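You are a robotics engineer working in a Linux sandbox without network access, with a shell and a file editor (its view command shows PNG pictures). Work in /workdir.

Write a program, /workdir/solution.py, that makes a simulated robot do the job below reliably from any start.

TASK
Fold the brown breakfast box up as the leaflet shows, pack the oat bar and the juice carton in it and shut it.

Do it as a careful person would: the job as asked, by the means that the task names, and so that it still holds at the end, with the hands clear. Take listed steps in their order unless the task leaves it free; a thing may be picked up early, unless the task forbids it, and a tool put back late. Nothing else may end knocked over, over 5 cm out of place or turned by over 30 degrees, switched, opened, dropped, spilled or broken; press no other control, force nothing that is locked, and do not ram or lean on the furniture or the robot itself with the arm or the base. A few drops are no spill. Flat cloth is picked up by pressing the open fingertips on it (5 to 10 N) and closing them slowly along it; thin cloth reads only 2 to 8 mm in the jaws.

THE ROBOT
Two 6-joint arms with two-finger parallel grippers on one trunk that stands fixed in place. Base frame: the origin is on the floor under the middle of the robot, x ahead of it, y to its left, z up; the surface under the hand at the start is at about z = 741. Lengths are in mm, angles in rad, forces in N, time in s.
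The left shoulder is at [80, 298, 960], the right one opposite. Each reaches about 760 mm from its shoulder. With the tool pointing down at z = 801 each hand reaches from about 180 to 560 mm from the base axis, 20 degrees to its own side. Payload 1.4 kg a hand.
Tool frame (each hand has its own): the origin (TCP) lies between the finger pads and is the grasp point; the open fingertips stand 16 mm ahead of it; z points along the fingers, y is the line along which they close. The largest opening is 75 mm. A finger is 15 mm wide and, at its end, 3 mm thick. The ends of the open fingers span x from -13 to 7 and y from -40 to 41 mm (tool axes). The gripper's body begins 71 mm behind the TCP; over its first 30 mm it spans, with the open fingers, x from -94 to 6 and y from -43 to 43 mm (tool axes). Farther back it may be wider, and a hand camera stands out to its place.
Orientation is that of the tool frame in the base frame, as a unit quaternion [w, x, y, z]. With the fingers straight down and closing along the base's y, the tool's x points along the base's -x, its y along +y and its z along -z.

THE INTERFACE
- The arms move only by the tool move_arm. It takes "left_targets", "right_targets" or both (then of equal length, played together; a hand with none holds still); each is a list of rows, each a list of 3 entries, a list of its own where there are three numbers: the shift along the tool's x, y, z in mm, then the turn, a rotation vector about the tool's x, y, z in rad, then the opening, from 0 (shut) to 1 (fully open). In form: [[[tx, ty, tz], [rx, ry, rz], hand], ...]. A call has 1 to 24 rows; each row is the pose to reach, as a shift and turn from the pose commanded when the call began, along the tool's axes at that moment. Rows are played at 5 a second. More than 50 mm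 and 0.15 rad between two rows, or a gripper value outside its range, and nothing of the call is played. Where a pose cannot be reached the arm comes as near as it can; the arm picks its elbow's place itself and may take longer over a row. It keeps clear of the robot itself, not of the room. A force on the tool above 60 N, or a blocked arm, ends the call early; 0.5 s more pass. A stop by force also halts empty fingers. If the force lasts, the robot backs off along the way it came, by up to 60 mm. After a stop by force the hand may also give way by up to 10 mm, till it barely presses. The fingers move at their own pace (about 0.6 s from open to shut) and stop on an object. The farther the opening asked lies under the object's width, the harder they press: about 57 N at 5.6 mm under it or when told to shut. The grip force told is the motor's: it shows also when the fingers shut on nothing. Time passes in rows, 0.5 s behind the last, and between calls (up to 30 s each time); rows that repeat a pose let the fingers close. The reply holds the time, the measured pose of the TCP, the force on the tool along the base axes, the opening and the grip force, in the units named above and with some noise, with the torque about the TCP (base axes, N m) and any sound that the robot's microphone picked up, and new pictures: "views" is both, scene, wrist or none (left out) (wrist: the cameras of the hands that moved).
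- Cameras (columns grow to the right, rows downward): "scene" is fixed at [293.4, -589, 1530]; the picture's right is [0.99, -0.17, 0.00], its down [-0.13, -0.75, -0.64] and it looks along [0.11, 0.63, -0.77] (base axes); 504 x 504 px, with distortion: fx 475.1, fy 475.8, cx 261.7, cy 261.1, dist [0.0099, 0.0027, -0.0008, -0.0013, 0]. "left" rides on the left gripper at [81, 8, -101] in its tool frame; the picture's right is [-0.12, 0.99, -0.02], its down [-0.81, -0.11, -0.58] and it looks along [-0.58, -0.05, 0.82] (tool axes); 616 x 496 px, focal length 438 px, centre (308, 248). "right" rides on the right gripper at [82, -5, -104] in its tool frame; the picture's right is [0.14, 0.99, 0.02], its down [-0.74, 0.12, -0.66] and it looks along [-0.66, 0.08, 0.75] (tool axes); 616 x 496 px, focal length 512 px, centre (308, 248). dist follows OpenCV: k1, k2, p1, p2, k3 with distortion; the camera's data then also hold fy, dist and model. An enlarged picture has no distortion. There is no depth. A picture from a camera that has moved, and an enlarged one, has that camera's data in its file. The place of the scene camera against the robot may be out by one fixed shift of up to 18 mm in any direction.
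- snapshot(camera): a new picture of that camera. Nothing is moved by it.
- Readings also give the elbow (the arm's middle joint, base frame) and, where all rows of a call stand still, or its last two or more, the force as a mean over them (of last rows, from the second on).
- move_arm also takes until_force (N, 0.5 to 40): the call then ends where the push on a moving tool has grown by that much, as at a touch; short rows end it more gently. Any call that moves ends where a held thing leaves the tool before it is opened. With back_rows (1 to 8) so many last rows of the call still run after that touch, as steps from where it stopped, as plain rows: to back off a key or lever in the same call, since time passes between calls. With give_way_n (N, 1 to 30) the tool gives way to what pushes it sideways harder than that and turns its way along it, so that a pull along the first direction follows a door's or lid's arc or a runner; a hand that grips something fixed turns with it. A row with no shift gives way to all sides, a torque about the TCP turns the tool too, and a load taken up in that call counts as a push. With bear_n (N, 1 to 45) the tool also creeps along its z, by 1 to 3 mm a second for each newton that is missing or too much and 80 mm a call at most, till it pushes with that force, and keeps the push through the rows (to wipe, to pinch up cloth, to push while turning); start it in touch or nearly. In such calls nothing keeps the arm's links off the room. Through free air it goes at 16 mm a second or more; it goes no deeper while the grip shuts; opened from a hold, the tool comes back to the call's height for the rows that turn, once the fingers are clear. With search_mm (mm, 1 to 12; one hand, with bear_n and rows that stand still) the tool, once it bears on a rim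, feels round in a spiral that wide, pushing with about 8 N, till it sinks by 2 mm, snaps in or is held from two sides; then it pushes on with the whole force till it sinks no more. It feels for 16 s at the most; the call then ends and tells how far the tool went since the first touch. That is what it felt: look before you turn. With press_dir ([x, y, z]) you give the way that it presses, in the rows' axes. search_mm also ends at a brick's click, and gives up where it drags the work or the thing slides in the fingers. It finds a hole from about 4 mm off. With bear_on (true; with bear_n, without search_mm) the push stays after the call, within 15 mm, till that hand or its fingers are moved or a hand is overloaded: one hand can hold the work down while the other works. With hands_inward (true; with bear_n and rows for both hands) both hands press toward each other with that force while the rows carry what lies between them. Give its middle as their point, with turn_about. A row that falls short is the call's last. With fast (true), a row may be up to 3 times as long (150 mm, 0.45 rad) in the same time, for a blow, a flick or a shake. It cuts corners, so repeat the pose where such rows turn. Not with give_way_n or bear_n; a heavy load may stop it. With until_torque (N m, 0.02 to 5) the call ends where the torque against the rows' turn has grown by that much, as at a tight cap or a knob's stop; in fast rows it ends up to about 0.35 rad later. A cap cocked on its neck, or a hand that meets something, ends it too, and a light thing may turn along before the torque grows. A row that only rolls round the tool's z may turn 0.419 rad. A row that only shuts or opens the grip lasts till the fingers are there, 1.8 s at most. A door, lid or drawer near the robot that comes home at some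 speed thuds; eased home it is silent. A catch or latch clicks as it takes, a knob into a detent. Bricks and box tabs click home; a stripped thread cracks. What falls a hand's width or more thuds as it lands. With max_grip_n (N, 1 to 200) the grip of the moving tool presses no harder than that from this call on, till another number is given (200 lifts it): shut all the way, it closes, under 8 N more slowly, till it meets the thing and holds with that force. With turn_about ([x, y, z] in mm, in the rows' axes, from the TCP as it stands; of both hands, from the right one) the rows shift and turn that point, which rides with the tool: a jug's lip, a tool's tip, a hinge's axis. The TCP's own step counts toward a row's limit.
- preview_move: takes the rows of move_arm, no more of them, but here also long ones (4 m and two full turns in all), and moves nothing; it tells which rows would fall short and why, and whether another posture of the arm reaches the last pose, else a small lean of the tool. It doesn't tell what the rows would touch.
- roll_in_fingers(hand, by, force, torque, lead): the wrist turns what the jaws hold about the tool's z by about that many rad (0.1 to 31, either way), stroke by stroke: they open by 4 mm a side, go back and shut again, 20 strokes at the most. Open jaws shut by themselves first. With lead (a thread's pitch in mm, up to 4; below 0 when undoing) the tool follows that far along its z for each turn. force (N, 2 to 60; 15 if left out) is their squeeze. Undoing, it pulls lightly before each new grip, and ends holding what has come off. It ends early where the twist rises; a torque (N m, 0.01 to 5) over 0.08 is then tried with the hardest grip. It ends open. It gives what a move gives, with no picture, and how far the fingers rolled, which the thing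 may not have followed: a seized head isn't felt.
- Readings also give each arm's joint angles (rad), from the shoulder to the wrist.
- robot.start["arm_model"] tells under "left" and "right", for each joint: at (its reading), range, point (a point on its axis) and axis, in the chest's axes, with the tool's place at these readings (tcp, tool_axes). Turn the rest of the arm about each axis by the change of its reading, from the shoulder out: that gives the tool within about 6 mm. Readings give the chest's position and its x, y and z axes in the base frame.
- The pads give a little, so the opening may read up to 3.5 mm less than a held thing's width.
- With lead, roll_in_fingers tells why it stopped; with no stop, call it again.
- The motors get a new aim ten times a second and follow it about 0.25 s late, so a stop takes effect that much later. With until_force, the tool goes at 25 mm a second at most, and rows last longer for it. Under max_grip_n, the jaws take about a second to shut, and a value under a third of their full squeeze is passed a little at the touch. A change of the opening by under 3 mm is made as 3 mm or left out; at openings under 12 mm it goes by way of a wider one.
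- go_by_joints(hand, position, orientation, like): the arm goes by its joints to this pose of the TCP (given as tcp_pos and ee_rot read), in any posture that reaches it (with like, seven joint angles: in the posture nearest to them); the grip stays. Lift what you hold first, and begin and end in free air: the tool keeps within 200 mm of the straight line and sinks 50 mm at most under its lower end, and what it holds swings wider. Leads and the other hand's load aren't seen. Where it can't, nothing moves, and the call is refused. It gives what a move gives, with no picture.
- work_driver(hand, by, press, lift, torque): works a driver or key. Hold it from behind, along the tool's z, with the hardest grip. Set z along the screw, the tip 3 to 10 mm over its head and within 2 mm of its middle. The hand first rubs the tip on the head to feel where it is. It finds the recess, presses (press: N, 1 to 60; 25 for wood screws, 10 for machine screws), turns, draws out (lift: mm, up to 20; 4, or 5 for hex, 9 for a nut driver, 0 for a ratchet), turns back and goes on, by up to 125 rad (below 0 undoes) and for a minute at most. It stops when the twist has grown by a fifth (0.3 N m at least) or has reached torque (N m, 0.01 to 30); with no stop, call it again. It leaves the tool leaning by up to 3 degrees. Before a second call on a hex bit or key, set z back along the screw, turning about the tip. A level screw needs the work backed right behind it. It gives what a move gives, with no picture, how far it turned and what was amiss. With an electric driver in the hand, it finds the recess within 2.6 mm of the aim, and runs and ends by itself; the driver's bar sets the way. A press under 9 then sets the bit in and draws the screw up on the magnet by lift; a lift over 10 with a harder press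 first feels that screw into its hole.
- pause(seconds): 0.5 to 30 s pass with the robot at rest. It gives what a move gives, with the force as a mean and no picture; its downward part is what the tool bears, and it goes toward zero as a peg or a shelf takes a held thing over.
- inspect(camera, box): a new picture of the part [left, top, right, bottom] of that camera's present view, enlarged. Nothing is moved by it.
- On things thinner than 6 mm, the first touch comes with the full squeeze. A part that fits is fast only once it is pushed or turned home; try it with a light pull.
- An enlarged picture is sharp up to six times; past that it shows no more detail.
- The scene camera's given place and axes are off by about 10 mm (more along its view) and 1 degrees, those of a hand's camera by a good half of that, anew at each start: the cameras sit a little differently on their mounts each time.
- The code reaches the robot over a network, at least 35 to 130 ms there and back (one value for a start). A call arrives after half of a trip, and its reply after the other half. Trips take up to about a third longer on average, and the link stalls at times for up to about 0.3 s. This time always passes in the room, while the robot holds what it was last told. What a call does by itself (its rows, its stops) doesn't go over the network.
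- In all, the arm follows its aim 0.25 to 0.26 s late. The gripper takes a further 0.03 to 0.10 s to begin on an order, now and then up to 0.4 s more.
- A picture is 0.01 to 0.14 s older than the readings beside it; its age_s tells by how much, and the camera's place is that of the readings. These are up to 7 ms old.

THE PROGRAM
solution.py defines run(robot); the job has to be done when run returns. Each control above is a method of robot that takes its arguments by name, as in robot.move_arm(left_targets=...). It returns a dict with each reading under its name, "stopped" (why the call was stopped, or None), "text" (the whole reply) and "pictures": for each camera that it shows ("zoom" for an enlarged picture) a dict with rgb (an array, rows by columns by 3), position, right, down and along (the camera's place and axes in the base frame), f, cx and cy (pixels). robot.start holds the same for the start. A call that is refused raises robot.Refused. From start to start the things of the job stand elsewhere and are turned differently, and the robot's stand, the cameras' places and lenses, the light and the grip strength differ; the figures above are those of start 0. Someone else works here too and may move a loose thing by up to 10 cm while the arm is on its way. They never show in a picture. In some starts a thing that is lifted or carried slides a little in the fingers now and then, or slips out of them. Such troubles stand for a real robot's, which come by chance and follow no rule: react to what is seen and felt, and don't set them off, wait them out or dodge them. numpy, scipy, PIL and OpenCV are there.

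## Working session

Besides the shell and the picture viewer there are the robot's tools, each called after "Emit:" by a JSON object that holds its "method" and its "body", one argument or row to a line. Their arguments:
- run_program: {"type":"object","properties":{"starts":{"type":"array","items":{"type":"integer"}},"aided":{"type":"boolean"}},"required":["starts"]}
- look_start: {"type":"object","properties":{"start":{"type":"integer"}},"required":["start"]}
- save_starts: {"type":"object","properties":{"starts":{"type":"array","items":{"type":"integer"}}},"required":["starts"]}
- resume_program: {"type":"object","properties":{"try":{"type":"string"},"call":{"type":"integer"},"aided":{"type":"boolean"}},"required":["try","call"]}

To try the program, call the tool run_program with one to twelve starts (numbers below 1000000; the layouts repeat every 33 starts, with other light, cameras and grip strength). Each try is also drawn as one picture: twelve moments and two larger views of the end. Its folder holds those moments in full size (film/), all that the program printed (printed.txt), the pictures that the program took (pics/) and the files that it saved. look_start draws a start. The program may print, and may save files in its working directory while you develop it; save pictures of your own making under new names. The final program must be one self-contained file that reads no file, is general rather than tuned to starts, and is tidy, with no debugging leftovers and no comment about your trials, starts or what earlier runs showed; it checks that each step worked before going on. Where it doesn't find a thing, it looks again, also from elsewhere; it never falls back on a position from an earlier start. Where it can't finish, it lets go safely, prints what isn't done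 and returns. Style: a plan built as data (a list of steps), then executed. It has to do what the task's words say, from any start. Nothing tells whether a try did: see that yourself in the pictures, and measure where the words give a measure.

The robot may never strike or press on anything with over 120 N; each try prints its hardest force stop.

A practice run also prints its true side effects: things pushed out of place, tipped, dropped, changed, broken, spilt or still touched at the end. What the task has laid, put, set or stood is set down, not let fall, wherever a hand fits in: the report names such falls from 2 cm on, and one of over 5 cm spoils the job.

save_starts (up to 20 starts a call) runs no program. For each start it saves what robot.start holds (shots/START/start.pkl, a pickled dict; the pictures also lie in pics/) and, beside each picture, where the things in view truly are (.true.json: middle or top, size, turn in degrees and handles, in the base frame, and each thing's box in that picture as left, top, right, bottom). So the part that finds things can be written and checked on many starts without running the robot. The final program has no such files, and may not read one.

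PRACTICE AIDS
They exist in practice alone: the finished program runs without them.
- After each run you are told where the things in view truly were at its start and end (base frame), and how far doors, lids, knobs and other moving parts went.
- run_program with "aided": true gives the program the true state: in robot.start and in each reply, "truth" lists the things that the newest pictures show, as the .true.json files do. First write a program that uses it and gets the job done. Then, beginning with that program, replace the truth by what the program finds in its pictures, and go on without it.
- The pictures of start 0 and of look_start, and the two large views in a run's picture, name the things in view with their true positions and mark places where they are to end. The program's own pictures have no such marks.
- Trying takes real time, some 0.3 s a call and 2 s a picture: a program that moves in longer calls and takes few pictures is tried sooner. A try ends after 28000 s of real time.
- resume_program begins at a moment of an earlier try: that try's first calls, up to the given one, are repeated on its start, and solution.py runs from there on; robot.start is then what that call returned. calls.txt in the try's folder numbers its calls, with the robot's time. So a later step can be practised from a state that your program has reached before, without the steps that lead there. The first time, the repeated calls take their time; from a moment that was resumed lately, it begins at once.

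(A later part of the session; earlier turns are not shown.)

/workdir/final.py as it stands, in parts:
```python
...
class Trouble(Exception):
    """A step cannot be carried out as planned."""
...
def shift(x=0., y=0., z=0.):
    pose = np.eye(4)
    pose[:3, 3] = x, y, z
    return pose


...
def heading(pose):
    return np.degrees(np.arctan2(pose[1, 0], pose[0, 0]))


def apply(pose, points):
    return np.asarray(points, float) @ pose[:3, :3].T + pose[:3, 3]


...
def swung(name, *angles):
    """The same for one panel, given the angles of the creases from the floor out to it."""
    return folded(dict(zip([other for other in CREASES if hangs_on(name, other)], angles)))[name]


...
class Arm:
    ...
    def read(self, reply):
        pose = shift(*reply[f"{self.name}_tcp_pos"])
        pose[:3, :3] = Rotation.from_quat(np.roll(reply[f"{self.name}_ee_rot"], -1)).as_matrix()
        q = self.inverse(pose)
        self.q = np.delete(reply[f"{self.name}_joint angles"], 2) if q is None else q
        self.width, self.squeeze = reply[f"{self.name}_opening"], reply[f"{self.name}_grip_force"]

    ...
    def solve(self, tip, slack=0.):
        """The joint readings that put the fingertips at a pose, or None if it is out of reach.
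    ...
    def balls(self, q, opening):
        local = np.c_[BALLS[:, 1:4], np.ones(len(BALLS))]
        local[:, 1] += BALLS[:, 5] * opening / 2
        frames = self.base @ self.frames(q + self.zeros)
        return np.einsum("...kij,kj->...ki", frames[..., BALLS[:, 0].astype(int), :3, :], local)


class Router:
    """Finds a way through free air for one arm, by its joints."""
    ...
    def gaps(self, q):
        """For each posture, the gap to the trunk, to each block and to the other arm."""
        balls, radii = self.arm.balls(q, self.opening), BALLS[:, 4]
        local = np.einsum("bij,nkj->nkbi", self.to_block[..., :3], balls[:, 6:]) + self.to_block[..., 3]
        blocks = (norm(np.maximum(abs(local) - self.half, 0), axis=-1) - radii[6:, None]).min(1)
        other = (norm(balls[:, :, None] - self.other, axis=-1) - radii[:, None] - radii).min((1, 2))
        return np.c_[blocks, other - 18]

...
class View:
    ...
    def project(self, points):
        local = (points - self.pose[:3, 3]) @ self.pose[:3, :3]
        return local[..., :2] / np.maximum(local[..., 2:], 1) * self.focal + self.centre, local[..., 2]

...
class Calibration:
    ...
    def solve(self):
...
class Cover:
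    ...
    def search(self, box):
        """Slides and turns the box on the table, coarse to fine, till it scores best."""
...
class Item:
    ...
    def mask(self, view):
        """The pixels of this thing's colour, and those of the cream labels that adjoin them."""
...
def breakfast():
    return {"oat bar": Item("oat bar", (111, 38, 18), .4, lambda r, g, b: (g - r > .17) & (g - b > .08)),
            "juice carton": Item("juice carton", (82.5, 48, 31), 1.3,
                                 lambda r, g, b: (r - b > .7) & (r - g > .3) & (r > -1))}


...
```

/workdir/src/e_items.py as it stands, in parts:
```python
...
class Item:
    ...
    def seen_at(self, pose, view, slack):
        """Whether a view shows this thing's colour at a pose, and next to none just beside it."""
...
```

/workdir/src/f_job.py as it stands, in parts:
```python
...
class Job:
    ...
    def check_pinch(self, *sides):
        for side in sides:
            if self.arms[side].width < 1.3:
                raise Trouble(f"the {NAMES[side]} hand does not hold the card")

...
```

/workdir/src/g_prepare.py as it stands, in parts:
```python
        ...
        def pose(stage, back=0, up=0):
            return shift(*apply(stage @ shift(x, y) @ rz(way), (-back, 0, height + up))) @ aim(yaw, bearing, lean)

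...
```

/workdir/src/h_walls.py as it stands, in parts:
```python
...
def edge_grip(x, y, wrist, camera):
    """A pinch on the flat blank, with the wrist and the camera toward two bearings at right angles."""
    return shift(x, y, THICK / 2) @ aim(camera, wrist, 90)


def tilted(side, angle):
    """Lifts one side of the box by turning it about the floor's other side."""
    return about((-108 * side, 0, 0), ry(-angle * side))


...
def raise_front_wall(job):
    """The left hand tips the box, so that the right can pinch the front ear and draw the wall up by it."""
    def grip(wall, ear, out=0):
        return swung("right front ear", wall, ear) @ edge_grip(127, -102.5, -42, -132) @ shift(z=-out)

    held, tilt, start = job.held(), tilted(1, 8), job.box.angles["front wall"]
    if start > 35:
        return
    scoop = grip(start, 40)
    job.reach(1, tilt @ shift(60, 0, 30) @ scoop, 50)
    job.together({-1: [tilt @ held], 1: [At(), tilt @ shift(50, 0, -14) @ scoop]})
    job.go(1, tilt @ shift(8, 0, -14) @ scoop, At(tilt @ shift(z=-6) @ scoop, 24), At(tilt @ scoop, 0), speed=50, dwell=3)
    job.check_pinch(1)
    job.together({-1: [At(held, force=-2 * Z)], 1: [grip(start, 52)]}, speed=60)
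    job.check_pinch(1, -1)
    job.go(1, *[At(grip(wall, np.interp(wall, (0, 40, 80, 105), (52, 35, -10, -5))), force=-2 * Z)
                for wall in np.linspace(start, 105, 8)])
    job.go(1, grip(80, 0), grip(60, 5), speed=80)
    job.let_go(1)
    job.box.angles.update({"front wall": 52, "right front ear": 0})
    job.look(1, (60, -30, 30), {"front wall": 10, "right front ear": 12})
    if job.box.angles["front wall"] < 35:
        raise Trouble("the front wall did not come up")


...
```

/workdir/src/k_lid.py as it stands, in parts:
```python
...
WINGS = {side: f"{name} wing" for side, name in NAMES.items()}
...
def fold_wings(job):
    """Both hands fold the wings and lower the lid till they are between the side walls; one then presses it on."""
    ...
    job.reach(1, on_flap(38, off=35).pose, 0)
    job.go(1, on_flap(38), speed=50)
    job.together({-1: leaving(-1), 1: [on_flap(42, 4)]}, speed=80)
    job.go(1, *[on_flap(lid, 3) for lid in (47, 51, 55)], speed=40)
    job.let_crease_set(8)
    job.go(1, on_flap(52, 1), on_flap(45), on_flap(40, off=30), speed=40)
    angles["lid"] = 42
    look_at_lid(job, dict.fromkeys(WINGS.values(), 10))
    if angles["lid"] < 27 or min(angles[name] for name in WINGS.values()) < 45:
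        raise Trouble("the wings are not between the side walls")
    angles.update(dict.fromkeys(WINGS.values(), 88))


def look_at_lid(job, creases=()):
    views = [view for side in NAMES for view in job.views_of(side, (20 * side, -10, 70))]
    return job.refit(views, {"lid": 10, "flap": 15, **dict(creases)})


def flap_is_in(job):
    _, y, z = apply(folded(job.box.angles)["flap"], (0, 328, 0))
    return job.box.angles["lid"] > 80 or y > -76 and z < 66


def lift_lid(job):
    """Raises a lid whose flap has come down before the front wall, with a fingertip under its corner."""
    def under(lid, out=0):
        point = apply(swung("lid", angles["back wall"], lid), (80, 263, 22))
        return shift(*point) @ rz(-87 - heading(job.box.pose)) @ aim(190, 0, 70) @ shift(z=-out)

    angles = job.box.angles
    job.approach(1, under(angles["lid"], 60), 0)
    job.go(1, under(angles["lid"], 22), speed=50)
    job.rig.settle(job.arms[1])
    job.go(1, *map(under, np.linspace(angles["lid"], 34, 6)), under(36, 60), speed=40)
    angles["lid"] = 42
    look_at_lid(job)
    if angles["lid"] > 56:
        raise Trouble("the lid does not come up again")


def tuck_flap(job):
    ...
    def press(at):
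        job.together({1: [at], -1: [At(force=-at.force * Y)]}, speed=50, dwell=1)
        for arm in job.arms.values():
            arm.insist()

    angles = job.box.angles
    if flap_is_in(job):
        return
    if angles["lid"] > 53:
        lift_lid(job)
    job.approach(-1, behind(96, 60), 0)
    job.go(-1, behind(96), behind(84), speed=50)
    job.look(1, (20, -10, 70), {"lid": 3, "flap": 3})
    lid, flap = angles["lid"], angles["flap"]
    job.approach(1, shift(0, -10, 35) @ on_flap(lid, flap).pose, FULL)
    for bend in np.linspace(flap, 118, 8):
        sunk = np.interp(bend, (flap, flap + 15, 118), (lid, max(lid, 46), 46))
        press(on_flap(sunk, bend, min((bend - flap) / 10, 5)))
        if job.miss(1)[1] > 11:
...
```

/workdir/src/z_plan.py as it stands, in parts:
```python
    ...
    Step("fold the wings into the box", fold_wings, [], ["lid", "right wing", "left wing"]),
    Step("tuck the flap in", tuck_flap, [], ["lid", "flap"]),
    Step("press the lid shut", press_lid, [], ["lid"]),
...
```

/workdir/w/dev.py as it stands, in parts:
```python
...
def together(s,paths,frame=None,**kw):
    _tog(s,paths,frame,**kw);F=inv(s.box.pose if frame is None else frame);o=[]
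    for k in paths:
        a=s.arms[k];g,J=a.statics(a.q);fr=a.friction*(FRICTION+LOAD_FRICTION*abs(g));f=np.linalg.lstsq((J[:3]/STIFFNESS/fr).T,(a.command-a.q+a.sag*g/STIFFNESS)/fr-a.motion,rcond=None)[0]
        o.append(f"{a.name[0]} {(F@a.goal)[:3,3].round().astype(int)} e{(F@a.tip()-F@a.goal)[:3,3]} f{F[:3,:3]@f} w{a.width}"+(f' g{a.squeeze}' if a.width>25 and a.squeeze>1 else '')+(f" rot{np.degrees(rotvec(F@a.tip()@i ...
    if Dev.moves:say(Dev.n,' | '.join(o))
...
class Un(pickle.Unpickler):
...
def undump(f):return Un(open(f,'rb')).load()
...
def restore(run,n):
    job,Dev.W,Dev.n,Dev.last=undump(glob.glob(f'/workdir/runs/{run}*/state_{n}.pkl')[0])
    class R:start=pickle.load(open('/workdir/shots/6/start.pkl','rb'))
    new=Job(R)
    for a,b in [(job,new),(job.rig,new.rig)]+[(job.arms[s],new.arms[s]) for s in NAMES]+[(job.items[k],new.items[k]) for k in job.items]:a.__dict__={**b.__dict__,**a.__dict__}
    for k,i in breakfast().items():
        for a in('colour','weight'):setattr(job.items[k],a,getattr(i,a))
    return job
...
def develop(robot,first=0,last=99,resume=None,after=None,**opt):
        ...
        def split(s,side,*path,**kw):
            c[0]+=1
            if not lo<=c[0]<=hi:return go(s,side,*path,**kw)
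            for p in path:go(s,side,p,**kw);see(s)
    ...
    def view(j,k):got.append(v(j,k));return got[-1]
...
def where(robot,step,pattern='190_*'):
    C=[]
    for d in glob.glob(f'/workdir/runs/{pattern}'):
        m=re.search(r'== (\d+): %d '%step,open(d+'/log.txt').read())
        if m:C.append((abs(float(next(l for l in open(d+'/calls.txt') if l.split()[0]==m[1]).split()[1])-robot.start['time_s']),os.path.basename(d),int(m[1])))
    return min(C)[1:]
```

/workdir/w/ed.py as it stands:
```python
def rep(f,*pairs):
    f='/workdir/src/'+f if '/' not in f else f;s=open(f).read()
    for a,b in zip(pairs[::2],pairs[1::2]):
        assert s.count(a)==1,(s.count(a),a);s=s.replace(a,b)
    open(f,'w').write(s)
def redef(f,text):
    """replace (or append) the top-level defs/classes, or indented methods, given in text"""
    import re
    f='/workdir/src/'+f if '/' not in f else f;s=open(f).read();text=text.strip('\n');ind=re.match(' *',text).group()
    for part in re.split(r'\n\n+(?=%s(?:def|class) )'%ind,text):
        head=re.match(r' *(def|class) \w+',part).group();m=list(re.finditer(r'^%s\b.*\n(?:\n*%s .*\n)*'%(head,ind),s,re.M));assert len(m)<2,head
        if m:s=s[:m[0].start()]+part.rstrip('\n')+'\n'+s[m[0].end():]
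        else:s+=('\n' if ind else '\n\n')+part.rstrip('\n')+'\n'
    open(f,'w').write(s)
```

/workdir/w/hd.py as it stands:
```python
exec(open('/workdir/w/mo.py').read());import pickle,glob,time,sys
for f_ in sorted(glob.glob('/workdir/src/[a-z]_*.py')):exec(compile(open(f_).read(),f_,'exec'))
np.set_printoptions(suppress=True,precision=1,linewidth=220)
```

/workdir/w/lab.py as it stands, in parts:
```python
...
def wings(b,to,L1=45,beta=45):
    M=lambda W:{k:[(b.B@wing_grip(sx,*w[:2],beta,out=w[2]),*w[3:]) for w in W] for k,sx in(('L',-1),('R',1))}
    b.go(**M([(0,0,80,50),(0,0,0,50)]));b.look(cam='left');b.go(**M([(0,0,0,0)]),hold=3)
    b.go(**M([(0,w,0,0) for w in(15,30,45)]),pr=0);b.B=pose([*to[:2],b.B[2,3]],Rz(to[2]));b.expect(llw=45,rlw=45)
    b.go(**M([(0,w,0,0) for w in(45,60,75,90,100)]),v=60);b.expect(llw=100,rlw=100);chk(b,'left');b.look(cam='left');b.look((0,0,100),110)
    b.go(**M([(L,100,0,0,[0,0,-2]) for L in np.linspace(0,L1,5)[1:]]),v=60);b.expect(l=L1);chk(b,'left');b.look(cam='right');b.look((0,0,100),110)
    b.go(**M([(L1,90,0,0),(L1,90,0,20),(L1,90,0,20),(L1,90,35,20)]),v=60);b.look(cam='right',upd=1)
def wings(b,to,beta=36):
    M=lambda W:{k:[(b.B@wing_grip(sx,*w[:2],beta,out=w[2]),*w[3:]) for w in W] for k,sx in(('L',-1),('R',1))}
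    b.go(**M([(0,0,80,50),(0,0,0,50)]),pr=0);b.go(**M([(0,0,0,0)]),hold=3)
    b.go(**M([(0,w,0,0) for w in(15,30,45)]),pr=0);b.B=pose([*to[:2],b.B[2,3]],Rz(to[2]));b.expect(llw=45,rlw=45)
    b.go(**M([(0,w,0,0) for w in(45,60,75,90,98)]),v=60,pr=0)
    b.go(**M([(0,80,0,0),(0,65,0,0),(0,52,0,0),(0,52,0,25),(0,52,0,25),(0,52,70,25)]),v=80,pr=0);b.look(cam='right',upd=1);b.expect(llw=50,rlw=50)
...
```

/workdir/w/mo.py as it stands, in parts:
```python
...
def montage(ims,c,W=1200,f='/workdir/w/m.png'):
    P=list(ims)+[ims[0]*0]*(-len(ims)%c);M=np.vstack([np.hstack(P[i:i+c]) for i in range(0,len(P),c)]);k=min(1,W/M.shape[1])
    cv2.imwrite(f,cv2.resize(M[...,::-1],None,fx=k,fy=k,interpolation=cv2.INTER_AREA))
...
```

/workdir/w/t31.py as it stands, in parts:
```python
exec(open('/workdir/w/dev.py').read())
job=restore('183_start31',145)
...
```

```bash
cd /workdir && ls runs/190_start53/film; tail -32 runs/190_start53/calls.txt | cut -c1-40 | paste - - - -; python - <<'E'
import cv2
im=cv2.imread('/workdir/runs/190_start53/film.png');print(im.shape);h=im.shape[0];cv2.imwrite('/workdir/w/m.png',cv2.resize(im[int(h*.36):],None,fx=.75,fy=.75))
E
```

```text
00_0s.png
01_31s.png
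02_59s.png
03_86s.png
04_120s.png
05_155s.png
06_206s.png
07_257s.png
08_321s.png
09_403s.png
10_502s.png
11_599s.png
260 540.0 s move_arm	261 540.0 s snapshot	262 543.3 s move_arm	263 543.4 s snapshot
264 550.0 s move_arm	265 551.5 s move_arm	266 552.9 s move_arm	267 555.7 s move_arm
268 557.3 s move_arm	269 558.5 s move_arm	270 559.3 s move_arm	271 560.6 s move_arm
272 561.5 s move_arm	273 562.3 s go_by_joints	274 567.7 s move_arm	275 569.4 s move_arm
276 571.4 s move_arm	277 572.5 s move_arm	278 573.5 s move_arm	279 575.0 s move_arm
280 575.8 s move_arm	281 579.6 s move_arm	282 579.7 s snapshot	283 582.9 s move_arm
284 583.0 s snapshot	285 589.7 s move_arm	286 591.0 s move_arm	287 592.5 s move_arm
288 595.3 s move_arm	289 596.9 s move_arm	290 597.7 s move_arm	291 599.2 s move_arm
(1000, 1280, 3)
```

View /workdir/w/m.png

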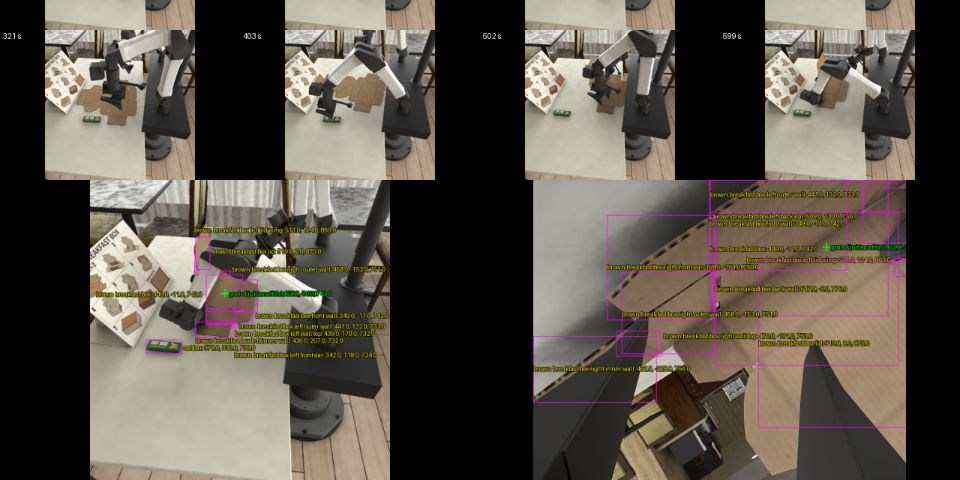

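```bash
cd /workdir && cat > w/t1.py <<'E'
exec(open('/workdir/w/dev.py').read())
job=restore('190_start53',263);a=job.arms[1]
def grip(wall, ear, out=0):
    return swung("right front ear", wall, ear) @ edge_grip(127, -102.5, -42, -132) @ shift(z=-out)
tilt=tilted(1,8);scoop=grip(0,40)
for d in [(50,0,-14),(50,0,-24),(25,0,-21),(8,0,-14)]:
    P=job.box.pose@tilt@shift(*d)@scoop;q=a.solve(P,SLACK);B=a.balls(q,50);z=B[:,2]-BALLS[:,4]-job.level;o=np.argsort(z)[:4]
    tips=[apply(inv(job.box.pose)@P,(0,s*25,2)).round() for s in(-1,1)]
    print(d,tips,[(tuple(BALLS[i,:4].astype(int).tolist()),round(z[i])) for i in o],Router(a,job.arms[-1],[],50).gaps(q[None]).round(),q.round(2))
print(job.box.pose[:3,3],heading(job.box.pose))
E
python w/t1.py
```

```text
(50, 0, -14) [array([ 186., -101.,   23.]), array([ 149., -101.,   56.])] [((6, 0, -1, 9), 27), ((6, -3, -2, -5), 35), ((6, -10, -4, -22), 42), ((6, -3, -10, -52), 49)] [[ 53. 272.]] [-0.   0.5  2.8 -0.9  1.   0.5]
(50, 0, -24) [array([ 188., -101.,   13.]), array([ 151., -101.,   46.])] [((6, 0, -1, 9), 18), ((6, -3, -2, -5), 25), ((6, -10, -4, -22), 32), ((6, -3, -10, -52), 39)] [[ 54. 273.]] [-0.   0.6  2.8 -0.9  1.   0.5]
(25, 0, -21) [array([ 163., -101.,   12.]), array([ 126., -101.,   46.])] [((6, 0, -1, 9), 17), ((6, -3, -2, -5), 25), ((6, -10, -4, -22), 32), ((6, -3, -10, -52), 39)] [[ 51. 253.]] [ 0.1  0.6  2.8 -1.   1.1  0.6]
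(8, 0, -14) [array([ 145., -101.,   17.]), array([ 108., -101.,   50.])] [((6, 0, -1, 9), 22), ((6, -3, -2, -5), 29), ((6, -10, -4, -22), 37), ((6, -3, -10, -52), 43)] [[ 51. 238.]] [ 0.2  0.6  2.8 -1.   1.1  0.6]
[468.2 -14.1 732.9] -86.12483488711594
```

```bash
cd /workdir && cat src/e_items.py; grep -n "def take" -A42 src/g_prepare.py; RUN=190_start112 w/lg '== .*: 19 ' | head -30; grep -c seen_at runs/190_*/log.txt | paste -s; grep "seen_at.*False" runs/190_*/log.txt
```

```text
FLOOR_TONES = (-1.35, -1.48, -1.8)  # log colour of the box's inside against the grey table
INSIDE = np.dstack(np.mgrid[-98:99:2, -62:63:2])


class Item:
    """A thing to pack. Its pose is on the table under its middle, with x along its length."""

    CORNERS = np.array(list(itertools.product((-.5, .5), (-.5, .5), (0, 1))))
    WAYS = np.c_[cos(np.arange(0, 360, 10)), sin(np.arange(0, 360, 10))]

    def __init__(self, name, size, weight, colour):
        self.name, self.weight, self.colour = name, weight, colour
        self.usual = self.size = np.array(size, float)
        self.pose = None

    def block(self):
        return Block(self.pose @ shift(z=self.size[2] / 2), self.size / 2)

    def mask(self, view):
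        """The pixels of this thing's colour, and those of the cream labels that adjoin them."""
        red, green, blue = cv2.split(np.log(view.raw / view.camera.white))
        shown = ~view.hidden & (view.raw.max(-1) > 25)
        coloured = self.colour(red, green, blue) & shown
        cream = (cv2.blur(green - blue, (5, 5)) > .05) & (red - blue < .25) & (green > -.25) & shown
        cream = cv2.morphologyEx(cream.astype("uint8"), cv2.MORPH_OPEN, np.ones((5, 5)))
        _, patches = cv2.connectedComponents(cv2.dilate(cream, np.ones((7, 7))))
        return cream & np.isin(patches, patches[coloured]) | coloured

    def spot(self, view, level):
        """The likeliest patch of this thing's colour on the table: its merit, place and outline."""
        mask, balanced = self.mask(view), view.raw / view.camera.white
        grey = (np.ptp(np.log(balanced), axis=-1) < .17) & (balanced[..., 1] > .4)
        count, labels = cv2.connectedComponents(cv2.dilate(mask, np.ones((45, 45))))
        found = []
        for label in np.flatnonzero(np.bincount(labels[mask > 0], minlength=count) > 150):
            hull = cv2.convexHull(np.argwhere((labels == label) & (mask > 0))[:, ::-1].astype("int32"))[:, 0]
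            ground = view.on_level(hull, level + self.size[2] / 2)
            place, sides, _ = cv2.minAreaRect(ground[:, :2].astype("f"))
            ring = cv2.polylines(np.zeros_like(mask), [hull], True, 1, 30)
            ring = (cv2.fillConvexPoly(ring, hull, 0) > 0) & ~view.hidden
            fill = max(sides) / self.usual[0]
            if 130 < place[0] < 740 and abs(place[1]) < 660 and .3 < fill < 1.9 and grey[ring].mean() > .3:
                found.append((grey[ring].mean() * min(fill, 1), np.array([*place, level]), hull))
        return max(found, key=lambda entry: entry[0], default=None)

    def measure(self, views, level):
        """Fits a brick to the outlines in two views, which may disagree a little. Gives how well it fits, in mm."""
        spots = [(view, *spot[1:]) for view in views if (spot := self.spot(view, level))]
        if not spots:
            return np.inf
        sights = []
        for view, place, hull in spots:
            edge = cv2.dilate(np.pad(view.hidden[1:-1, 1:-1], 1, constant_values=1).astype("uint8"), np.ones((13, 13)))
            outermost = hull[(hull @ self.WAYS.T).argmax(0)]
            sights.append((view, (outermost * self.WAYS).sum(1), edge[outermost[:, 1], outermost[:, 0]] > 0,
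                           view.project(place)[1] / view.focal))

        def brick(values, shape):
            return shift(*values[:2], level) @ rz(values[2]), shape * (1 + values[[3, 3, 4]] / 100)

        def misfit(values, shape):
            pose, size = brick(values, shape)
            rows = [values[3:5] / 2 + (values[3:5] / 8) ** 5, values[5:]]
            for sign, (view, extent, cut, scale) in zip((1, -1), sights):
                corners = apply(shift(*sign * values[5:]) @ pose, self.CORNERS * size)
                over = ((view.project(corners)[0] @ self.WAYS.T).max(0) - extent) * scale - .8
                rows.append(np.where(over < 0, over, ~cut * over / (1 + abs(over)) ** .7))
            return np.concatenate(rows)

        fits = [(least_squares(misfit, [*spots[0][1][:2], angle, 0, 0, 0, 0], args=(shape,), max_nfev=30), shape, odds)
                for shape, odds in ((self.usual, 1), (self.usual[[0, 2, 1]], 1.3)) for angle in (0, 45, 90, 135)]
        best, shape, _ = min(fits, key=lambda entry: entry[0].cost * entry[2])
        self.pose, self.size = brick(best.x, shape)
        whole = sum(np.mean(~cut) for _, _, cut, _ in sights)
        return np.sqrt(np.mean(best.fun ** 2)) if whole > .85 else 9.

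    def seen_at(self, pose, view, slack):
        """Whether a view shows this thing's colour at a pose, and next to none just beside it."""
        def count(margin):
            corners = view.project(apply(pose, self.CORNERS * (self.size + (2 * margin, 2 * margin, 2))))[0]
            hull = cv2.convexHull(corners.clip(-5000, 5000).astype("int32"))
            area = cv2.fillConvexPoly(np.zeros_like(mask), hull, 1) & ~view.hidden
            return (mask & area).sum(), area.sum()

        mask = self.mask(view)
        (within, area), (near, _), (around, _) = count(0), count(slack), count(slack + 20)
        return within > .08 * area + 50 and near > .96 * around

    def marks_in(self, box, view, label=False):
        """For the points within the box's walls: 1 where a view shows this thing, -1 where it doesn't, 0 if hidden.

        The light in there is dim and brown, so colours are judged against the floor's.
        """
        points = np.dstack([INSIDE, np.full(INSIDE.shape[:2], THICK + self.size[2])])
        pixels, depth = view.project(apply(box.pose, points))
        walls = ray_lengths(box.panels(), view.pose[:3, 3], view.rays(pixels.reshape(-1, 2))).min(1)
        shown = (walls.reshape(depth.shape) > depth) & (sample(view.hidden.astype("f"), pixels) == 0)
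        if not shown.any():
            return np.zeros(shown.shape)
        tones = [np.log(sample(channel, pixels)) for channel in cv2.split(view.raw)]
        red, green, blue = (tone - np.median(tone[shown]) + usual for tone, usual in zip(tones, FLOOR_TONES))
        own = shown & (self.colour(red, green, blue) | label & (blue > -1.15))
        return 2. * cv2.morphologyEx(own.astype("uint8"), cv2.MORPH_OPEN, np.ones((3, 3))) - shown

    def seen_in(self, box, view):
        """The points within the box's walls where a view shows this thing's colour."""
        return INSIDE[self.marks_in(box, view) > 0]

    def middle_in(self, box, views):
        """Where some views show this thing and its bright label lying lengthwise in the box, if they do."""
        marks = np.mean([self.marks_in(box, view, label=True) for view in views], 0)
        cells = (self.size[1::-1] / 2).astype(int)
        match = cv2.boxFilter(marks, -1, cells, normalize=False, borderType=cv2.BORDER_CONSTANT)
        return INSIDE[match > .97 * match.max()].mean(0) if match.max() > 50 else None


def breakfast():
    return {"oat bar": Item("oat bar", (111, 38, 18), .4, lambda r, g, b: (g - r > .17) & (g - b > .08)),
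            "juice carton": Item("juice carton", (82.5, 48, 31), 1.3,
                                 lambda r, g, b: (r - b > .7) & (r - g > .3) & (r > -1))}
101:def take(job, item, grip):
102-    """Grips a thing. Gives up, with the hand above it, if it has been moved meanwhile."""
103-    side, before = side_of(job, item), item.pose
104-    arm, opening = job.arms[side], min(item.size[1] + 24, FULL)
105-    job.fly(side, before @ grip @ shift(z=-45), opening)
106-    if not item.seen_at(before, job.view(side), 9):
107-        return False
108-    job.go(side, grip, frame=before, speed=50)
109-    job.rig.settle(arm)
110-    clasp(job, side, abs(grip[:3, 1]) @ item.size)
111-    if not holds(job, side, item):
112-        job.let_go(side, opening, 45)
113-        return False
114-    return True
115-
116-
117-def clasp(job, side, width):
118-    """Closes the jaws on a soft thing till they just hold it.
119-
120-    The jaws make no stroke under 3 mm, and one that starts from a light touch can crush a carton, whatever their limit.
121-    So each stroke starts from clear of the thing, and ends 1 mm narrower than the last.
122-    """
123-    arm = job.arms[side]
124-    job.go(side, At(opening=width + 4), dwell=3, max_grip_n=GENTLE)
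125-    for _ in range(16):
126-        if arm.squeeze > GENTLE:
127-            return
128-        for opening in arm.width + np.array([6, 2, -.1]):
129-            job.go(side, At(opening=min(opening, FULL)), dwell=1, max_grip_n=200)
130-
131-
132-def holds(job, side, item):
133-    arm = job.arms[side]
134-    return -8 < arm.width - item.size[1] < 14 and arm.squeeze > GENTLE / 3
135-
136-
137-def place_aside(job, side):
138-    """The best place beside the blank that it does not sweep over on its way to lying square."""
139-    places = [job.stand_at(x, y * side, job.bearing(side, (x, y * side))) for x, y in ASIDE]
140-    if job.box.angles["back wall"] > 45:
141-        return places[0]
142-    card = np.vstack([apply(stage, RIM_POINT) for stage in squaring(job, np.linspace(0, 1, 12))])
143-    return max(places, key=lambda place: min((abs(apply(inv(place), card)[:, :2]) - (60, 26)).max(1).min(), 15))
190_start112
== 411: 19 pack the juice carton
414 l [-105 -5 35] e[-5.7 -2. -1.4] f[0.7 0.4 0.2] w30.4
415 l [-105 -5 35] e[-1.1 -1.3 -1.3] f[-0. 0. 0.7] w8.6
416 r [103 -11 34] e[0.8 2.6 1. ] f[-0.3 -1.2 1.6] w29.7
417 r [439 -211 842] e[3.3 0.3 3.1] f[-0.4 -0. -0.2] w29.7
420 l [-105 -5 35] e[0.5 -1.8 -0.6] f[-0.1 0.7 -0.7] w21.8
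423 l [-105 -5 35] e[0.9 -4.1 -3.4] f[0. -0.2 0.9] w8.6
424 l [-105 -5 35] e[0.9 -3.9 -3.3] f[0. -0.6 -0.5] w8.6
 # 428 0.80/488 moved [1.9 -0.8 0.6] 0.0 ERR [1.2 -0.5 0.6] -0.1
 i 432 juice carton 1.5 [583.2 -331.8] -4 [89.6 52.1 32.8] ERR [2. 2.1 -0.1] -0 true size [51.0, 88.0, 33.0]
 seen_at 434 juice carton False
RETRY 434 the juice carton was not taken ['pack:56']
435 r [333 279 56] e[-0.5 1.6 0.2] f[0.2 -0.5 0.8] w74.9
436 r [541 -329 851] e[1.6 -0.8 3.2] f[-0.5 0. 0.5] w74.9
437 l [-106 -8 31] e[-0. 0. 0.1] f[-0. 0.1 -1. ] w8.6
439 l [-107 -4 35] e[0.6 -2.9 -2.3] f[0. 0.1 0.4] w21.8
442 l [-107 -4 35] e[2. -3.7 -2.3] f[-0.2 0.3 0.2] w8.6
443 l [-107 -4 35] e[2. -3.7 -2.1] f[-0.2 0. -1.3] w8.6
 # 447 0.91/542 moved [1.2 0.5 0.1] 0.0 ERR [0.8 -0.1 0.7] -0.1
449 l [-105 -5 35] e[2. -3.9 -2.5] f[-0.2 0.2 0.3] w21.8
452 l [-105 -5 35] e[-0.1 0.8 0.6] f[-0. -0. -0.5] w8.6
453 l [-105 -5 35] e[-0. 0.9 0.7] f[-0.1 -0. -2.6] w8.6
 # 457 0.91/495 moved [0.9 -0.7 0.7] 0.1 ERR [1.2 -0.4 0.7] -0.1
 i 461 juice carton 1.6 [583.1 -331.2] -4 [89.7 52.2 32.9] ERR [2. 2.7 -0.1] -1 true size [51.0, 88.0, 33.0]
 seen_at 463 juice carton False
RETRY 463 the juice carton was not taken ['pack:56']
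464 r [331 282 59] e[0.7 -0.6 -2.2] f[0.1 -0.4 1.2] w74.9
465 r [545 -328 854] e[3.4 -0.7 3.4] f[-0.3 0.1 -0.5] w74.9
466 l [-106 -3 35] e[-0.1 0. 0.2] f[-0. 0.3 -1.6] w8.6
runs/190_start111/log.txt:4	runs/190_start112/log.txt:6	runs/190_start149/log.txt:4	runs/190_start53/log.txt:3	runs/190_start54/log.txt:4	runs/190_start55/log.txt:5	runs/190_start56/log.txt:4	runs/190_start57/log.txt:4	runs/190_start58/log.txt:4	runs/190_start59/log.txt:5
runs/190_start112/log.txt:   seen_at 434 juice carton False
runs/190_start112/log.txt:   seen_at 463 juice carton False
runs/190_start112/log.txt:   seen_at 492 juice carton False
```

```bash
cd /workdir && cat > w/t2.py <<'E'
exec(open('/workdir/w/dev.py').read())
ims=[]
for f in sorted(glob.glob('/workdir/runs/190_*/seen*.pkl')):
    s,pose,V,t,W,r=undump(f);s.colour=breakfast()[s.name].colour;V.raw=V.raw.astype('f')+.5
    red, green, blue = cv2.split(np.log(V.raw / V.camera.white));col=(s.colour(red,green,blue)&~V.hidden&(V.raw.max(-1)>25)).astype('uint8');mask=s.mask(V)
    def hull(m):return cv2.convexHull(V.project(apply(pose, s.CORNERS * (s.size + (2 * m, 2 * m, 2))))[0].clip(-5000,5000).astype('int32'))
    A=[cv2.fillConvexPoly(np.zeros_like(mask),hull(m),1)&~V.hidden for m in(0,9,29)]
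    o=[]
    for M in(mask,col):c=[(M&a).sum() for a in A];o+=[c[0]/A[0].sum(),c[1]/max(c[2],1)]
    print(f[18:].replace('start',''),s.name[0],r,np.round(o,3).tolist())
    if not r and len(ims)<1 or o[1]<.995 and r and len(ims)<4:
        im=V.raw.clip(0,255).astype('uint8');im[(mask>0)&(col==0)]=(0,0,255);cv2.polylines(im,[hull(m) for m in(0,9,29)],1,(255,0,255),1);ims.append(im)
montage(ims,2,900,'/workdir/w/m.png')
E
python w/t2.py | paste - -
```

```text
111/seen087.pkl o True [0.544, 1.0, 0.527, 1.0]	111/seen121.pkl j True [0.838, 1.0, 0.484, 1.0]
111/seen360.pkl o True [0.593, 1.0, 0.576, 1.0]	111/seen426.pkl j True [0.856, 1.0, 0.522, 1.0]
112/seen089.pkl o True [0.66, 1.0, 0.66, 1.0]	112/seen123.pkl j True [0.778, 1.0, 0.373, 1.0]
112/seen367.pkl o True [0.666, 1.0, 0.666, 1.0]	112/seen434.pkl j False [0.767, 0.923, 0.405, 1.0]
112/seen463.pkl j False [0.785, 0.94, 0.397, 1.0]	112/seen492.pkl j False [0.798, 0.929, 0.405, 1.0]
149/seen087.pkl o True [0.602, 1.0, 0.602, 1.0]	149/seen111.pkl j True [0.735, 1.0, 0.494, 1.0]
149/seen350.pkl o True [0.65, 1.0, 0.648, 1.0]	149/seen409.pkl j True [0.875, 1.0, 0.54, 1.0]
53/seen087.pkl o True [0.637, 1.0, 0.637, 1.0]	53/seen122.pkl j True [0.855, 1.0, 0.379, 1.0]
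53/seen195.pkl o True [0.651, 1.0, 0.651, 1.0]	54/seen088.pkl o True [0.504, 1.0, 0.504, 1.0]
54/seen124.pkl j True [0.849, 1.0, 0.378, 1.0]	54/seen368.pkl o True [0.667, 1.0, 0.664, 1.0]
54/seen428.pkl j True [0.843, 1.0, 0.407, 1.0]	55/seen088.pkl o True [0.649, 1.0, 0.64, 1.0]
55/seen125.pkl j True [0.857, 1.0, 0.488, 1.0]	55/seen200.pkl j True [0.867, 1.0, 0.492, 1.0]
55/seen411.pkl o True [0.674, 1.0, 0.664, 1.0]	55/seen480.pkl j True [0.853, 1.0, 0.508, 1.0]
56/seen088.pkl o True [0.691, 1.0, 0.682, 1.0]	56/seen123.pkl j True [0.85, 1.0, 0.361, 1.0]
56/seen382.pkl o True [0.709, 1.0, 0.683, 1.0]	56/seen441.pkl j True [0.845, 1.0, 0.395, 1.0]
57/seen087.pkl o True [0.682, 1.0, 0.667, 1.0]	57/seen121.pkl j True [0.875, 1.0, 0.512, 1.0]
57/seen371.pkl o True [0.679, 1.0, 0.675, 1.0]	57/seen437.pkl j True [0.888, 1.0, 0.545, 1.0]
58/seen090.pkl o True [0.633, 1.0, 0.633, 1.0]	58/seen118.pkl j True [0.847, 1.0, 0.493, 1.0]
58/seen356.pkl o True [0.701, 1.0, 0.701, 1.0]	58/seen423.pkl j True [0.852, 1.0, 0.519, 1.0]
59/seen088.pkl o True [0.635, 1.0, 0.635, 1.0]	59/seen122.pkl j True [0.838, 1.0, 0.483, 1.0]
59/seen193.pkl o True [0.626, 1.0, 0.626, 1.0]	59/seen402.pkl o True [0.623, 1.0, 0.623, 1.0]
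59/seen460.pkl j True [0.847, 1.0, 0.421, 1.0]	
```

View /workdir/w/m.png

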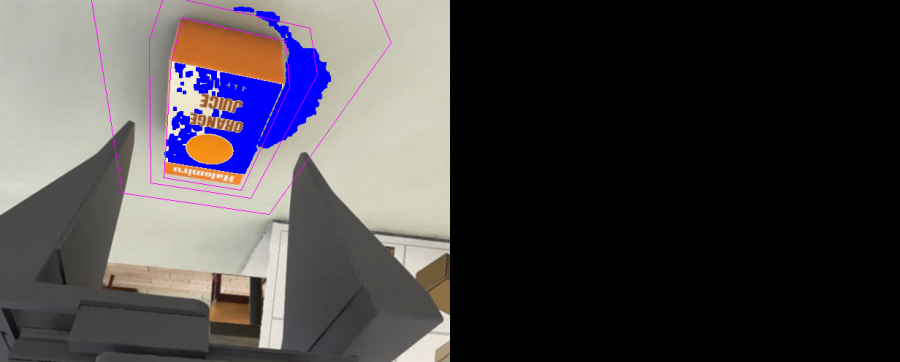

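```bash
cd /workdir && grep -n "seen_at\|\.mask(" src/*.py; python - <<'E'
exec(open('w/ed.py').read())
rep('e_items.py','''    def mask(self, view):
        """The pixels of this thing's colour, and those of the cream labels that adjoin them."""
''','''    def mask(self, view, label=True):
        """The pixels of this thing's colour and, if asked, those of the cream labels that adjoin them."""
''','''        coloured = self.colour(red, green, blue) & shown
''','''        coloured = self.colour(red, green, blue) & shown
        if not label:
            return coloured.astype("uint8")
''','''        mask = self.mask(view)
        (within''','''        mask = self.mask(view, label=False)
        (within''')
rep('g_prepare.py','''    if not item.seen_at(before, job.view(side), 9):''','''    if not item.seen_at(before, job.view(side), 9 if job.wary else 20):''')
rep('h_walls.py','''    job.together({-1: [tilt @ held], 1: [At(), tilt @ shift(50, 0, -14) @ scoop]})
    job.go(1, tilt @ shift(8, 0, -14) @ scoop, At(tilt @ shift(z=-6) @ scoop, 24), At(tilt @ scoop, 0), speed=50, dwell=3)
    job.check_pinch(1)
''','''    for angle, rise in ((8, 2), (11, 8), (14, 14)):
        job.together({-1: [shift(z=rise) @ tilted(1, angle) @ held], 1: [At(opening=50), tilt @ shift(50, 0, -22) @ scoop]})
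        job.go(1, tilt @ shift(24, 0, -20) @ scoop, tilt @ shift(8, 0, -14) @ scoop, At(tilt @ shift(z=-6) @ scoop, 24),
               At(tilt @ scoop, 0), speed=50, dwell=3)
        if job.arms[1].width > 1.3:
            break
    job.check_pinch(1)
''')
E
RUN=189_start53; cat runs/189_start53/printed.txt; python - <<'E'
import re,glob
for f in sorted(glob.glob('/workdir/runs/1[6-9]*/log.txt')):
    t=open(f).read();m=re.search(r'== \d+: 2\d fold the wings.*?(?=== \d+: |\Z)',t,re.S)
    if m:
        l=re.findall(r'#.*',m[0])
        if l:print(f.split('/')[3].replace('start',''),*re.findall(r'lid=\S+',l[-1]),end='; ')
E
```

```text
src/e_items.py:33:        mask, balanced = self.mask(view), view.raw / view.camera.white
src/e_items.py:79:    def seen_at(self, pose, view, slack):
src/e_items.py:87:        mask = self.mask(view)
src/g_prepare.py:106:    if not item.seen_at(before, job.view(side), 9):
Could not pack the juice carton (attempt 1): the juice carton has slipped.
Could not tuck the flap in (attempt 1): stopped in row 3 (right hand): the arm was blocked (hand on something outside).
Could not tuck the flap in (attempt 2): the left arm finds no free way.
Could not tuck the flap in (attempt 3): the flap is not in the box.
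Not done: tuck the flap in; press the lid shut.
163_100 lid=51(51); 163_101 lid=39(38); 163_102 lid=42(42); 163_103 lid=39(38); 163_75 lid=37(36); 163_76 lid=37(36); 163_78 lid=41(41); 163_79 lid=39(38); 163_80 lid=38(37); 163_81 lid=46(44); 163_83 lid=37(37); 163_99 lid=39(39); 174_104 lid=38(38); 174_105 lid=39(39); 174_106 lid=40(39); 174_107 lid=37(36); 174_109 lid=38(36); 174_110 lid=54(54); 174_115 lid=47(46); 174_116 lid=45(44); 174_117 lid=46(46); 174_118 lid=46(46); 174_133 lid=40(39); 174_135 lid=43(42); 178_133 lid=41(40); 187_20 lid=37(35); 190_111 lid=38(37); 190_149 lid=36(36); 190_54 lid=42(41); 190_55 lid=42(41); 190_56 lid=42(42); 190_57 lid=40(40); 190_58 lid=39(38); 190_59 lid=54(54); 
```

```bash
cd /workdir && RUN=190_start59 w/lg '== .*: 23 ' | sed -n '11,32p' | cut -c1-140;  RUN=174_start110 w/lg 'tuck the flap' | sed -n '1,9p' | cut -c1-140; grep -l "lift_lid" runs/*/log.txt | cut -d/ -f2 | paste -s; grep -n snapshot runs/189_start53/calls.txt | tail -34 | cut -d: -f2 | cut -d' ' -f1 | paste -s
```

```text
552 r [94 17 148] e[3.8 5.3 4.5] f[-0.9 -0.2 -1.2] w8.3 | l [-94 17 148] e[-6.4 2.7 2.5] f[1. -0.5 -0.2] w8.3
553 r [94 17 148] e[-1.3 3.5 4.5] f[-0.2 0.4 -1. ] w2.2 | l [-94 17 148] e[-3.3 1.9 1.6] f[0.4 -0.9 1.1] w2.2
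554 r [94 -16 110] e[-1.2 0.8 8.1] f[-0.9 4.3 -7.6] w2.2 | l [-94 -16 110] e[-2. -0.6 2.1] f[0.2 0.6 -4.8] w2.2
555 r [96 -20 101] e[-2. -0.1 8.8] f[-1.2 6.7 -8.8] w2.2 | l [-96 -20 101] e[-1.7 -0.5 2.7] f[0.3 1.4 -5.8] w2.2
556 r [161 -47 141] e[4.5 3.4 6.7] f[-0.8 -1.4 0.1] w14.0 | l [-96 -20 101] e[-1.5 -1.2 2.3] f[0.3 2.1 -7.4] w2.2
559 r [35 -25 180] e[-0.3 3.3 6.9] f[-1.1 0.6 -2. ] w0.0
560 l [-161 -47 141] e[-2. 2.9 8.4] f[1.2 2.8 -2.1] w14.0 | r [35 -33 173] e[-1.4 7.7 8.7] f[0.4 -1.2 -3.8] w0.0
561 r [35 -53 148] e[-1.9 0.8 0.3] f[0.9 -0.5 -1.9] w0.0
563 r [35 -25 207] e[-1.1 3. 1.8] f[-0. -0.1 -0.1] w0.0
 # 572 0.91/1275 moved [-4.5 -3. -0.9] -1.1 ERR [-0.3 -1. -0.9] -0.2 lid=54(54) flap=50(50) rw=86(88) lw=74(88)
== 572: 24 tuck the flap in
 near 575 lift_lid 1 0 0
576 r [101 -49 135] e[0.5 -2.4 2.3] f[-2. 3. -0.2] w0.0
579 r [136 -24 181] e[0. 2.2 -0.7] f[0.3 -0.5 0.3] w0.0
 # 588 0.83/1292 moved [-0.1 3.3 0.4] 1.7 ERR [-0.5 -1. -0.5] -0.3 bw=91 lid=37(36) flap=45(44) lw=88(87)
 near 590 tuck_flap -1 0 0
591 l [10 82 50] e[-1. 9.3 9. ] f[1.1 -0.4 -1.4] w0.0
 near 593 tuck_flap 1 7 6
594 r [10 -12 184] e[-0.3 -1.2 1.4] f[-0.3 0.5 -0.6] w74.9 | l [10 82 50] e[-1. 9.6 8.8] f[0.8 -0.6 -0.9] w0.0
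595 r [10 -15 174] e[-1.4 0.7 2.2] f[-0.3 1.5 -2.3] w74.9 | l [10 82 50] e[-0.5 8.9 8.5] f[0.9 -2.1 -1.6] w0.0
596 r [10 -16 163] e[-1.2 0.5 3.5] f[-0.6 2.9 -4.1] w74.9 | l [10 82 50] e[0.1 8. 8. ] f[1. -3.7 -2.2] w0.0
597 r [10 -15 153] e[-0.5 -0.8 -3.2] f[-0.1 3.7 -3.5] w74.9 | l [10 82 50] e[0.4 6. 6.2] f[0.8 -5.3 -2.7] w0.0
174_start110
== 612: 23 tuck the flap in
 near 615 lift_lid 1 0 0
616 r [101 -49 135] e[-0. -0.9 0.8] f[-0.3 0.5 -0.1] w0.0
619 r [136 -23 181] e[-0.2 0.1 -1. ] f[0.8 -1.3 0.8] w0.0
 # 628 0.85/1040 moved [-0.9 1. 0.4] 0.3 ERR [-0.5 -0. -0.8] 0.0 lid=36(35) rw=88(87) lw=88(87)
 near 630 tuck_flap -1 2 50
631 l [10 82 50] e[-0.2 8.8 10.5] f[0.6 -0.4 -0.8] w0.0
 near 633 tuck_flap 1 1 6
093_start6	118_start49	174_start110	190_start59
573	575	577	579	581	590	592	594	604	613	615	619	621	624	627	646	648	651	653	656	663	665	667	669	672	675	709	711	713	715	737	739	741	743
```

```bash
cd /workdir && w/pv 189_53:-32:-16
```

```text
(no output)
```

View /workdir/w/m.png

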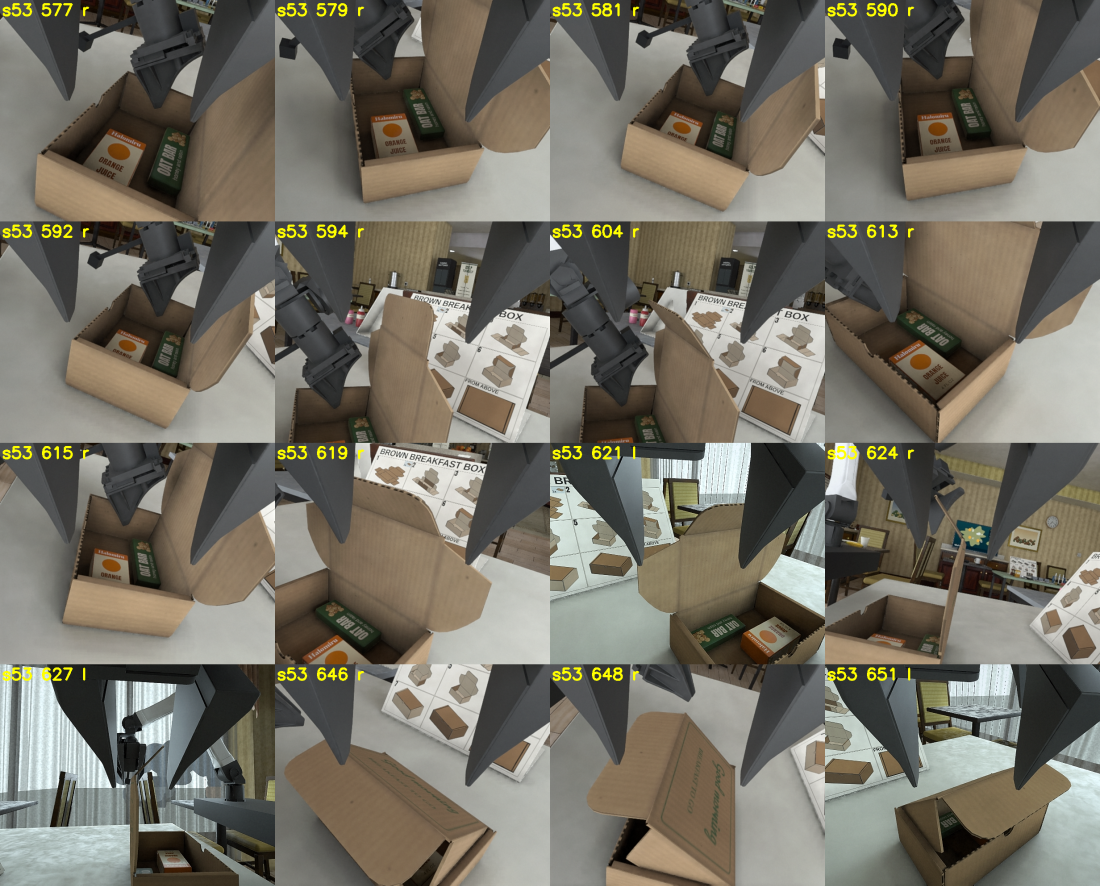

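```bash
cd /workdir && w/pv 189_53:-16:-7; sed -n '654,680p' runs/189_start53/calls.txt | cut -c1-60 | paste - - - -
```

```text
654 1412.8 s move_arm	655 1417.6 s move_arm	656 1417.7 s snapshot	657 1419.4 s move_arm
658 1420.5 s move_arm	659 1421.5 s move_arm	660 1426.4 s move_arm	661 1431.9 s move_arm
662 1434.1 s move_arm	663 1434.2 s snapshot	664 1438.4 s move_arm	665 1438.5 s snapshot
666 1442.2 s move_arm	667 1442.3 s snapshot	668 1445.9 s move_arm	669 1446.0 s snapshot
670 1455.2 s move_arm	671 1458.8 s move_arm	672 1459.0 s snapshot	673 1461.3 s move_arm
674 1464.0 s move_arm	675 1464.1 s snapshot	676 1465.8 s move_arm	677 1467.0 s move_arm
678 1468.2 s move_arm	679 1469.5 s move_arm	680 1470.7 s move_arm	
```

View /workdir/w/m.png

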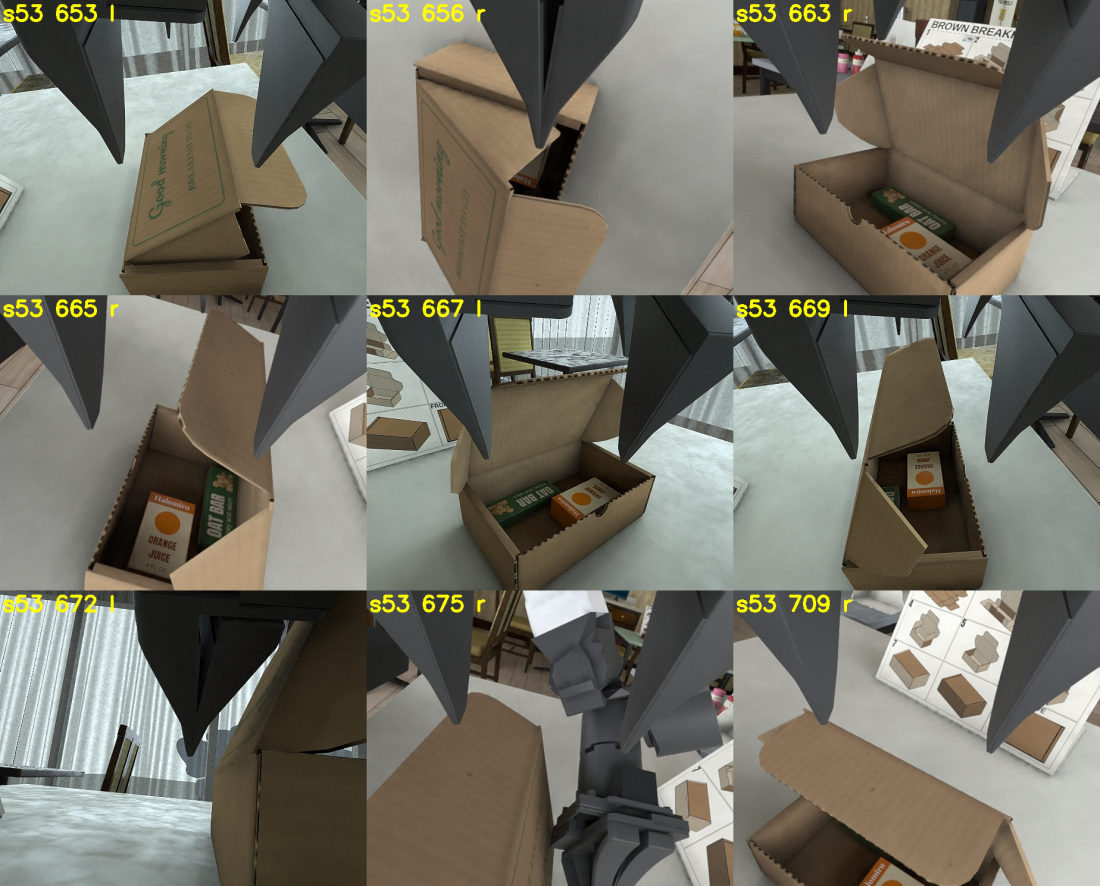

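```bash
cd /workdir && python - <<'E'
exec(open('w/ed.py').read())
rep('k_lid.py','''    if angles["lid"] < 27 or min(angles[name] for name in WINGS.values()) < 45:
        raise Trouble("the wings are not between the side walls")
    angles.update(dict.fromkeys(WINGS.values(), 88))

''','''    if not wings_are_in(job):
        raise Trouble("the wings are not between the side walls")

''','''def flap_is_in(job):''','''def wings_are_in(job):
    return job.box.angles["lid"] > 27 and min(job.box.angles[name] for name in WINGS.values()) > 45


def flap_is_in(job):''','''def lift_lid(job):''','''def lift_lid(job, angle):''',
'''np.linspace(angles["lid"], 34, 6)), under(36, 60), speed=40)
    angles["lid"] = 42
    look_at_lid(job)
    if angles["lid"] > 56:
        raise Trouble("the lid does not come up again")
''','''np.linspace(angles["lid"], angle, 6)), under(angle + 2, 60), speed=40)
    angles["lid"] = angle + 4
    look_at_lid(job)
''','''    if angles["lid"] > 53:
        lift_lid(job)
''','''    if not wings_are_in(job):
        fold_wings(job)
    angles.update(dict.fromkeys(WINGS.values(), 88))
    for angle in (44, 39):
        if angles["lid"] > 53:
            lift_lid(job, angle)
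    if not 27 < angles["lid"] < 57:
        raise Trouble("the lid does not stand half shut")
''')
rep('z_plan.py','''tuck_flap, [], ["lid", "flap"])''','''tuck_flap, [], ["lid", "flap", "right wing", "left wing"])''')
E
cat > solution.py <<'E'
exec(open('/workdir/w/dev.py').read())
def before(job):
    look=Job.look;c=[0]
    def l(s,*a,**k):
        r=look(s,*a,**k);c[0]+=1
        if c[0]==1:s.box.pose=s.box.pose@shift(y=21);s.wary=False
        return r
    Job.look=l
def run(robot):develop(robot,first=24,last=26,resume=where(robot,24),before=before)
E
```

```text
(no output)
```

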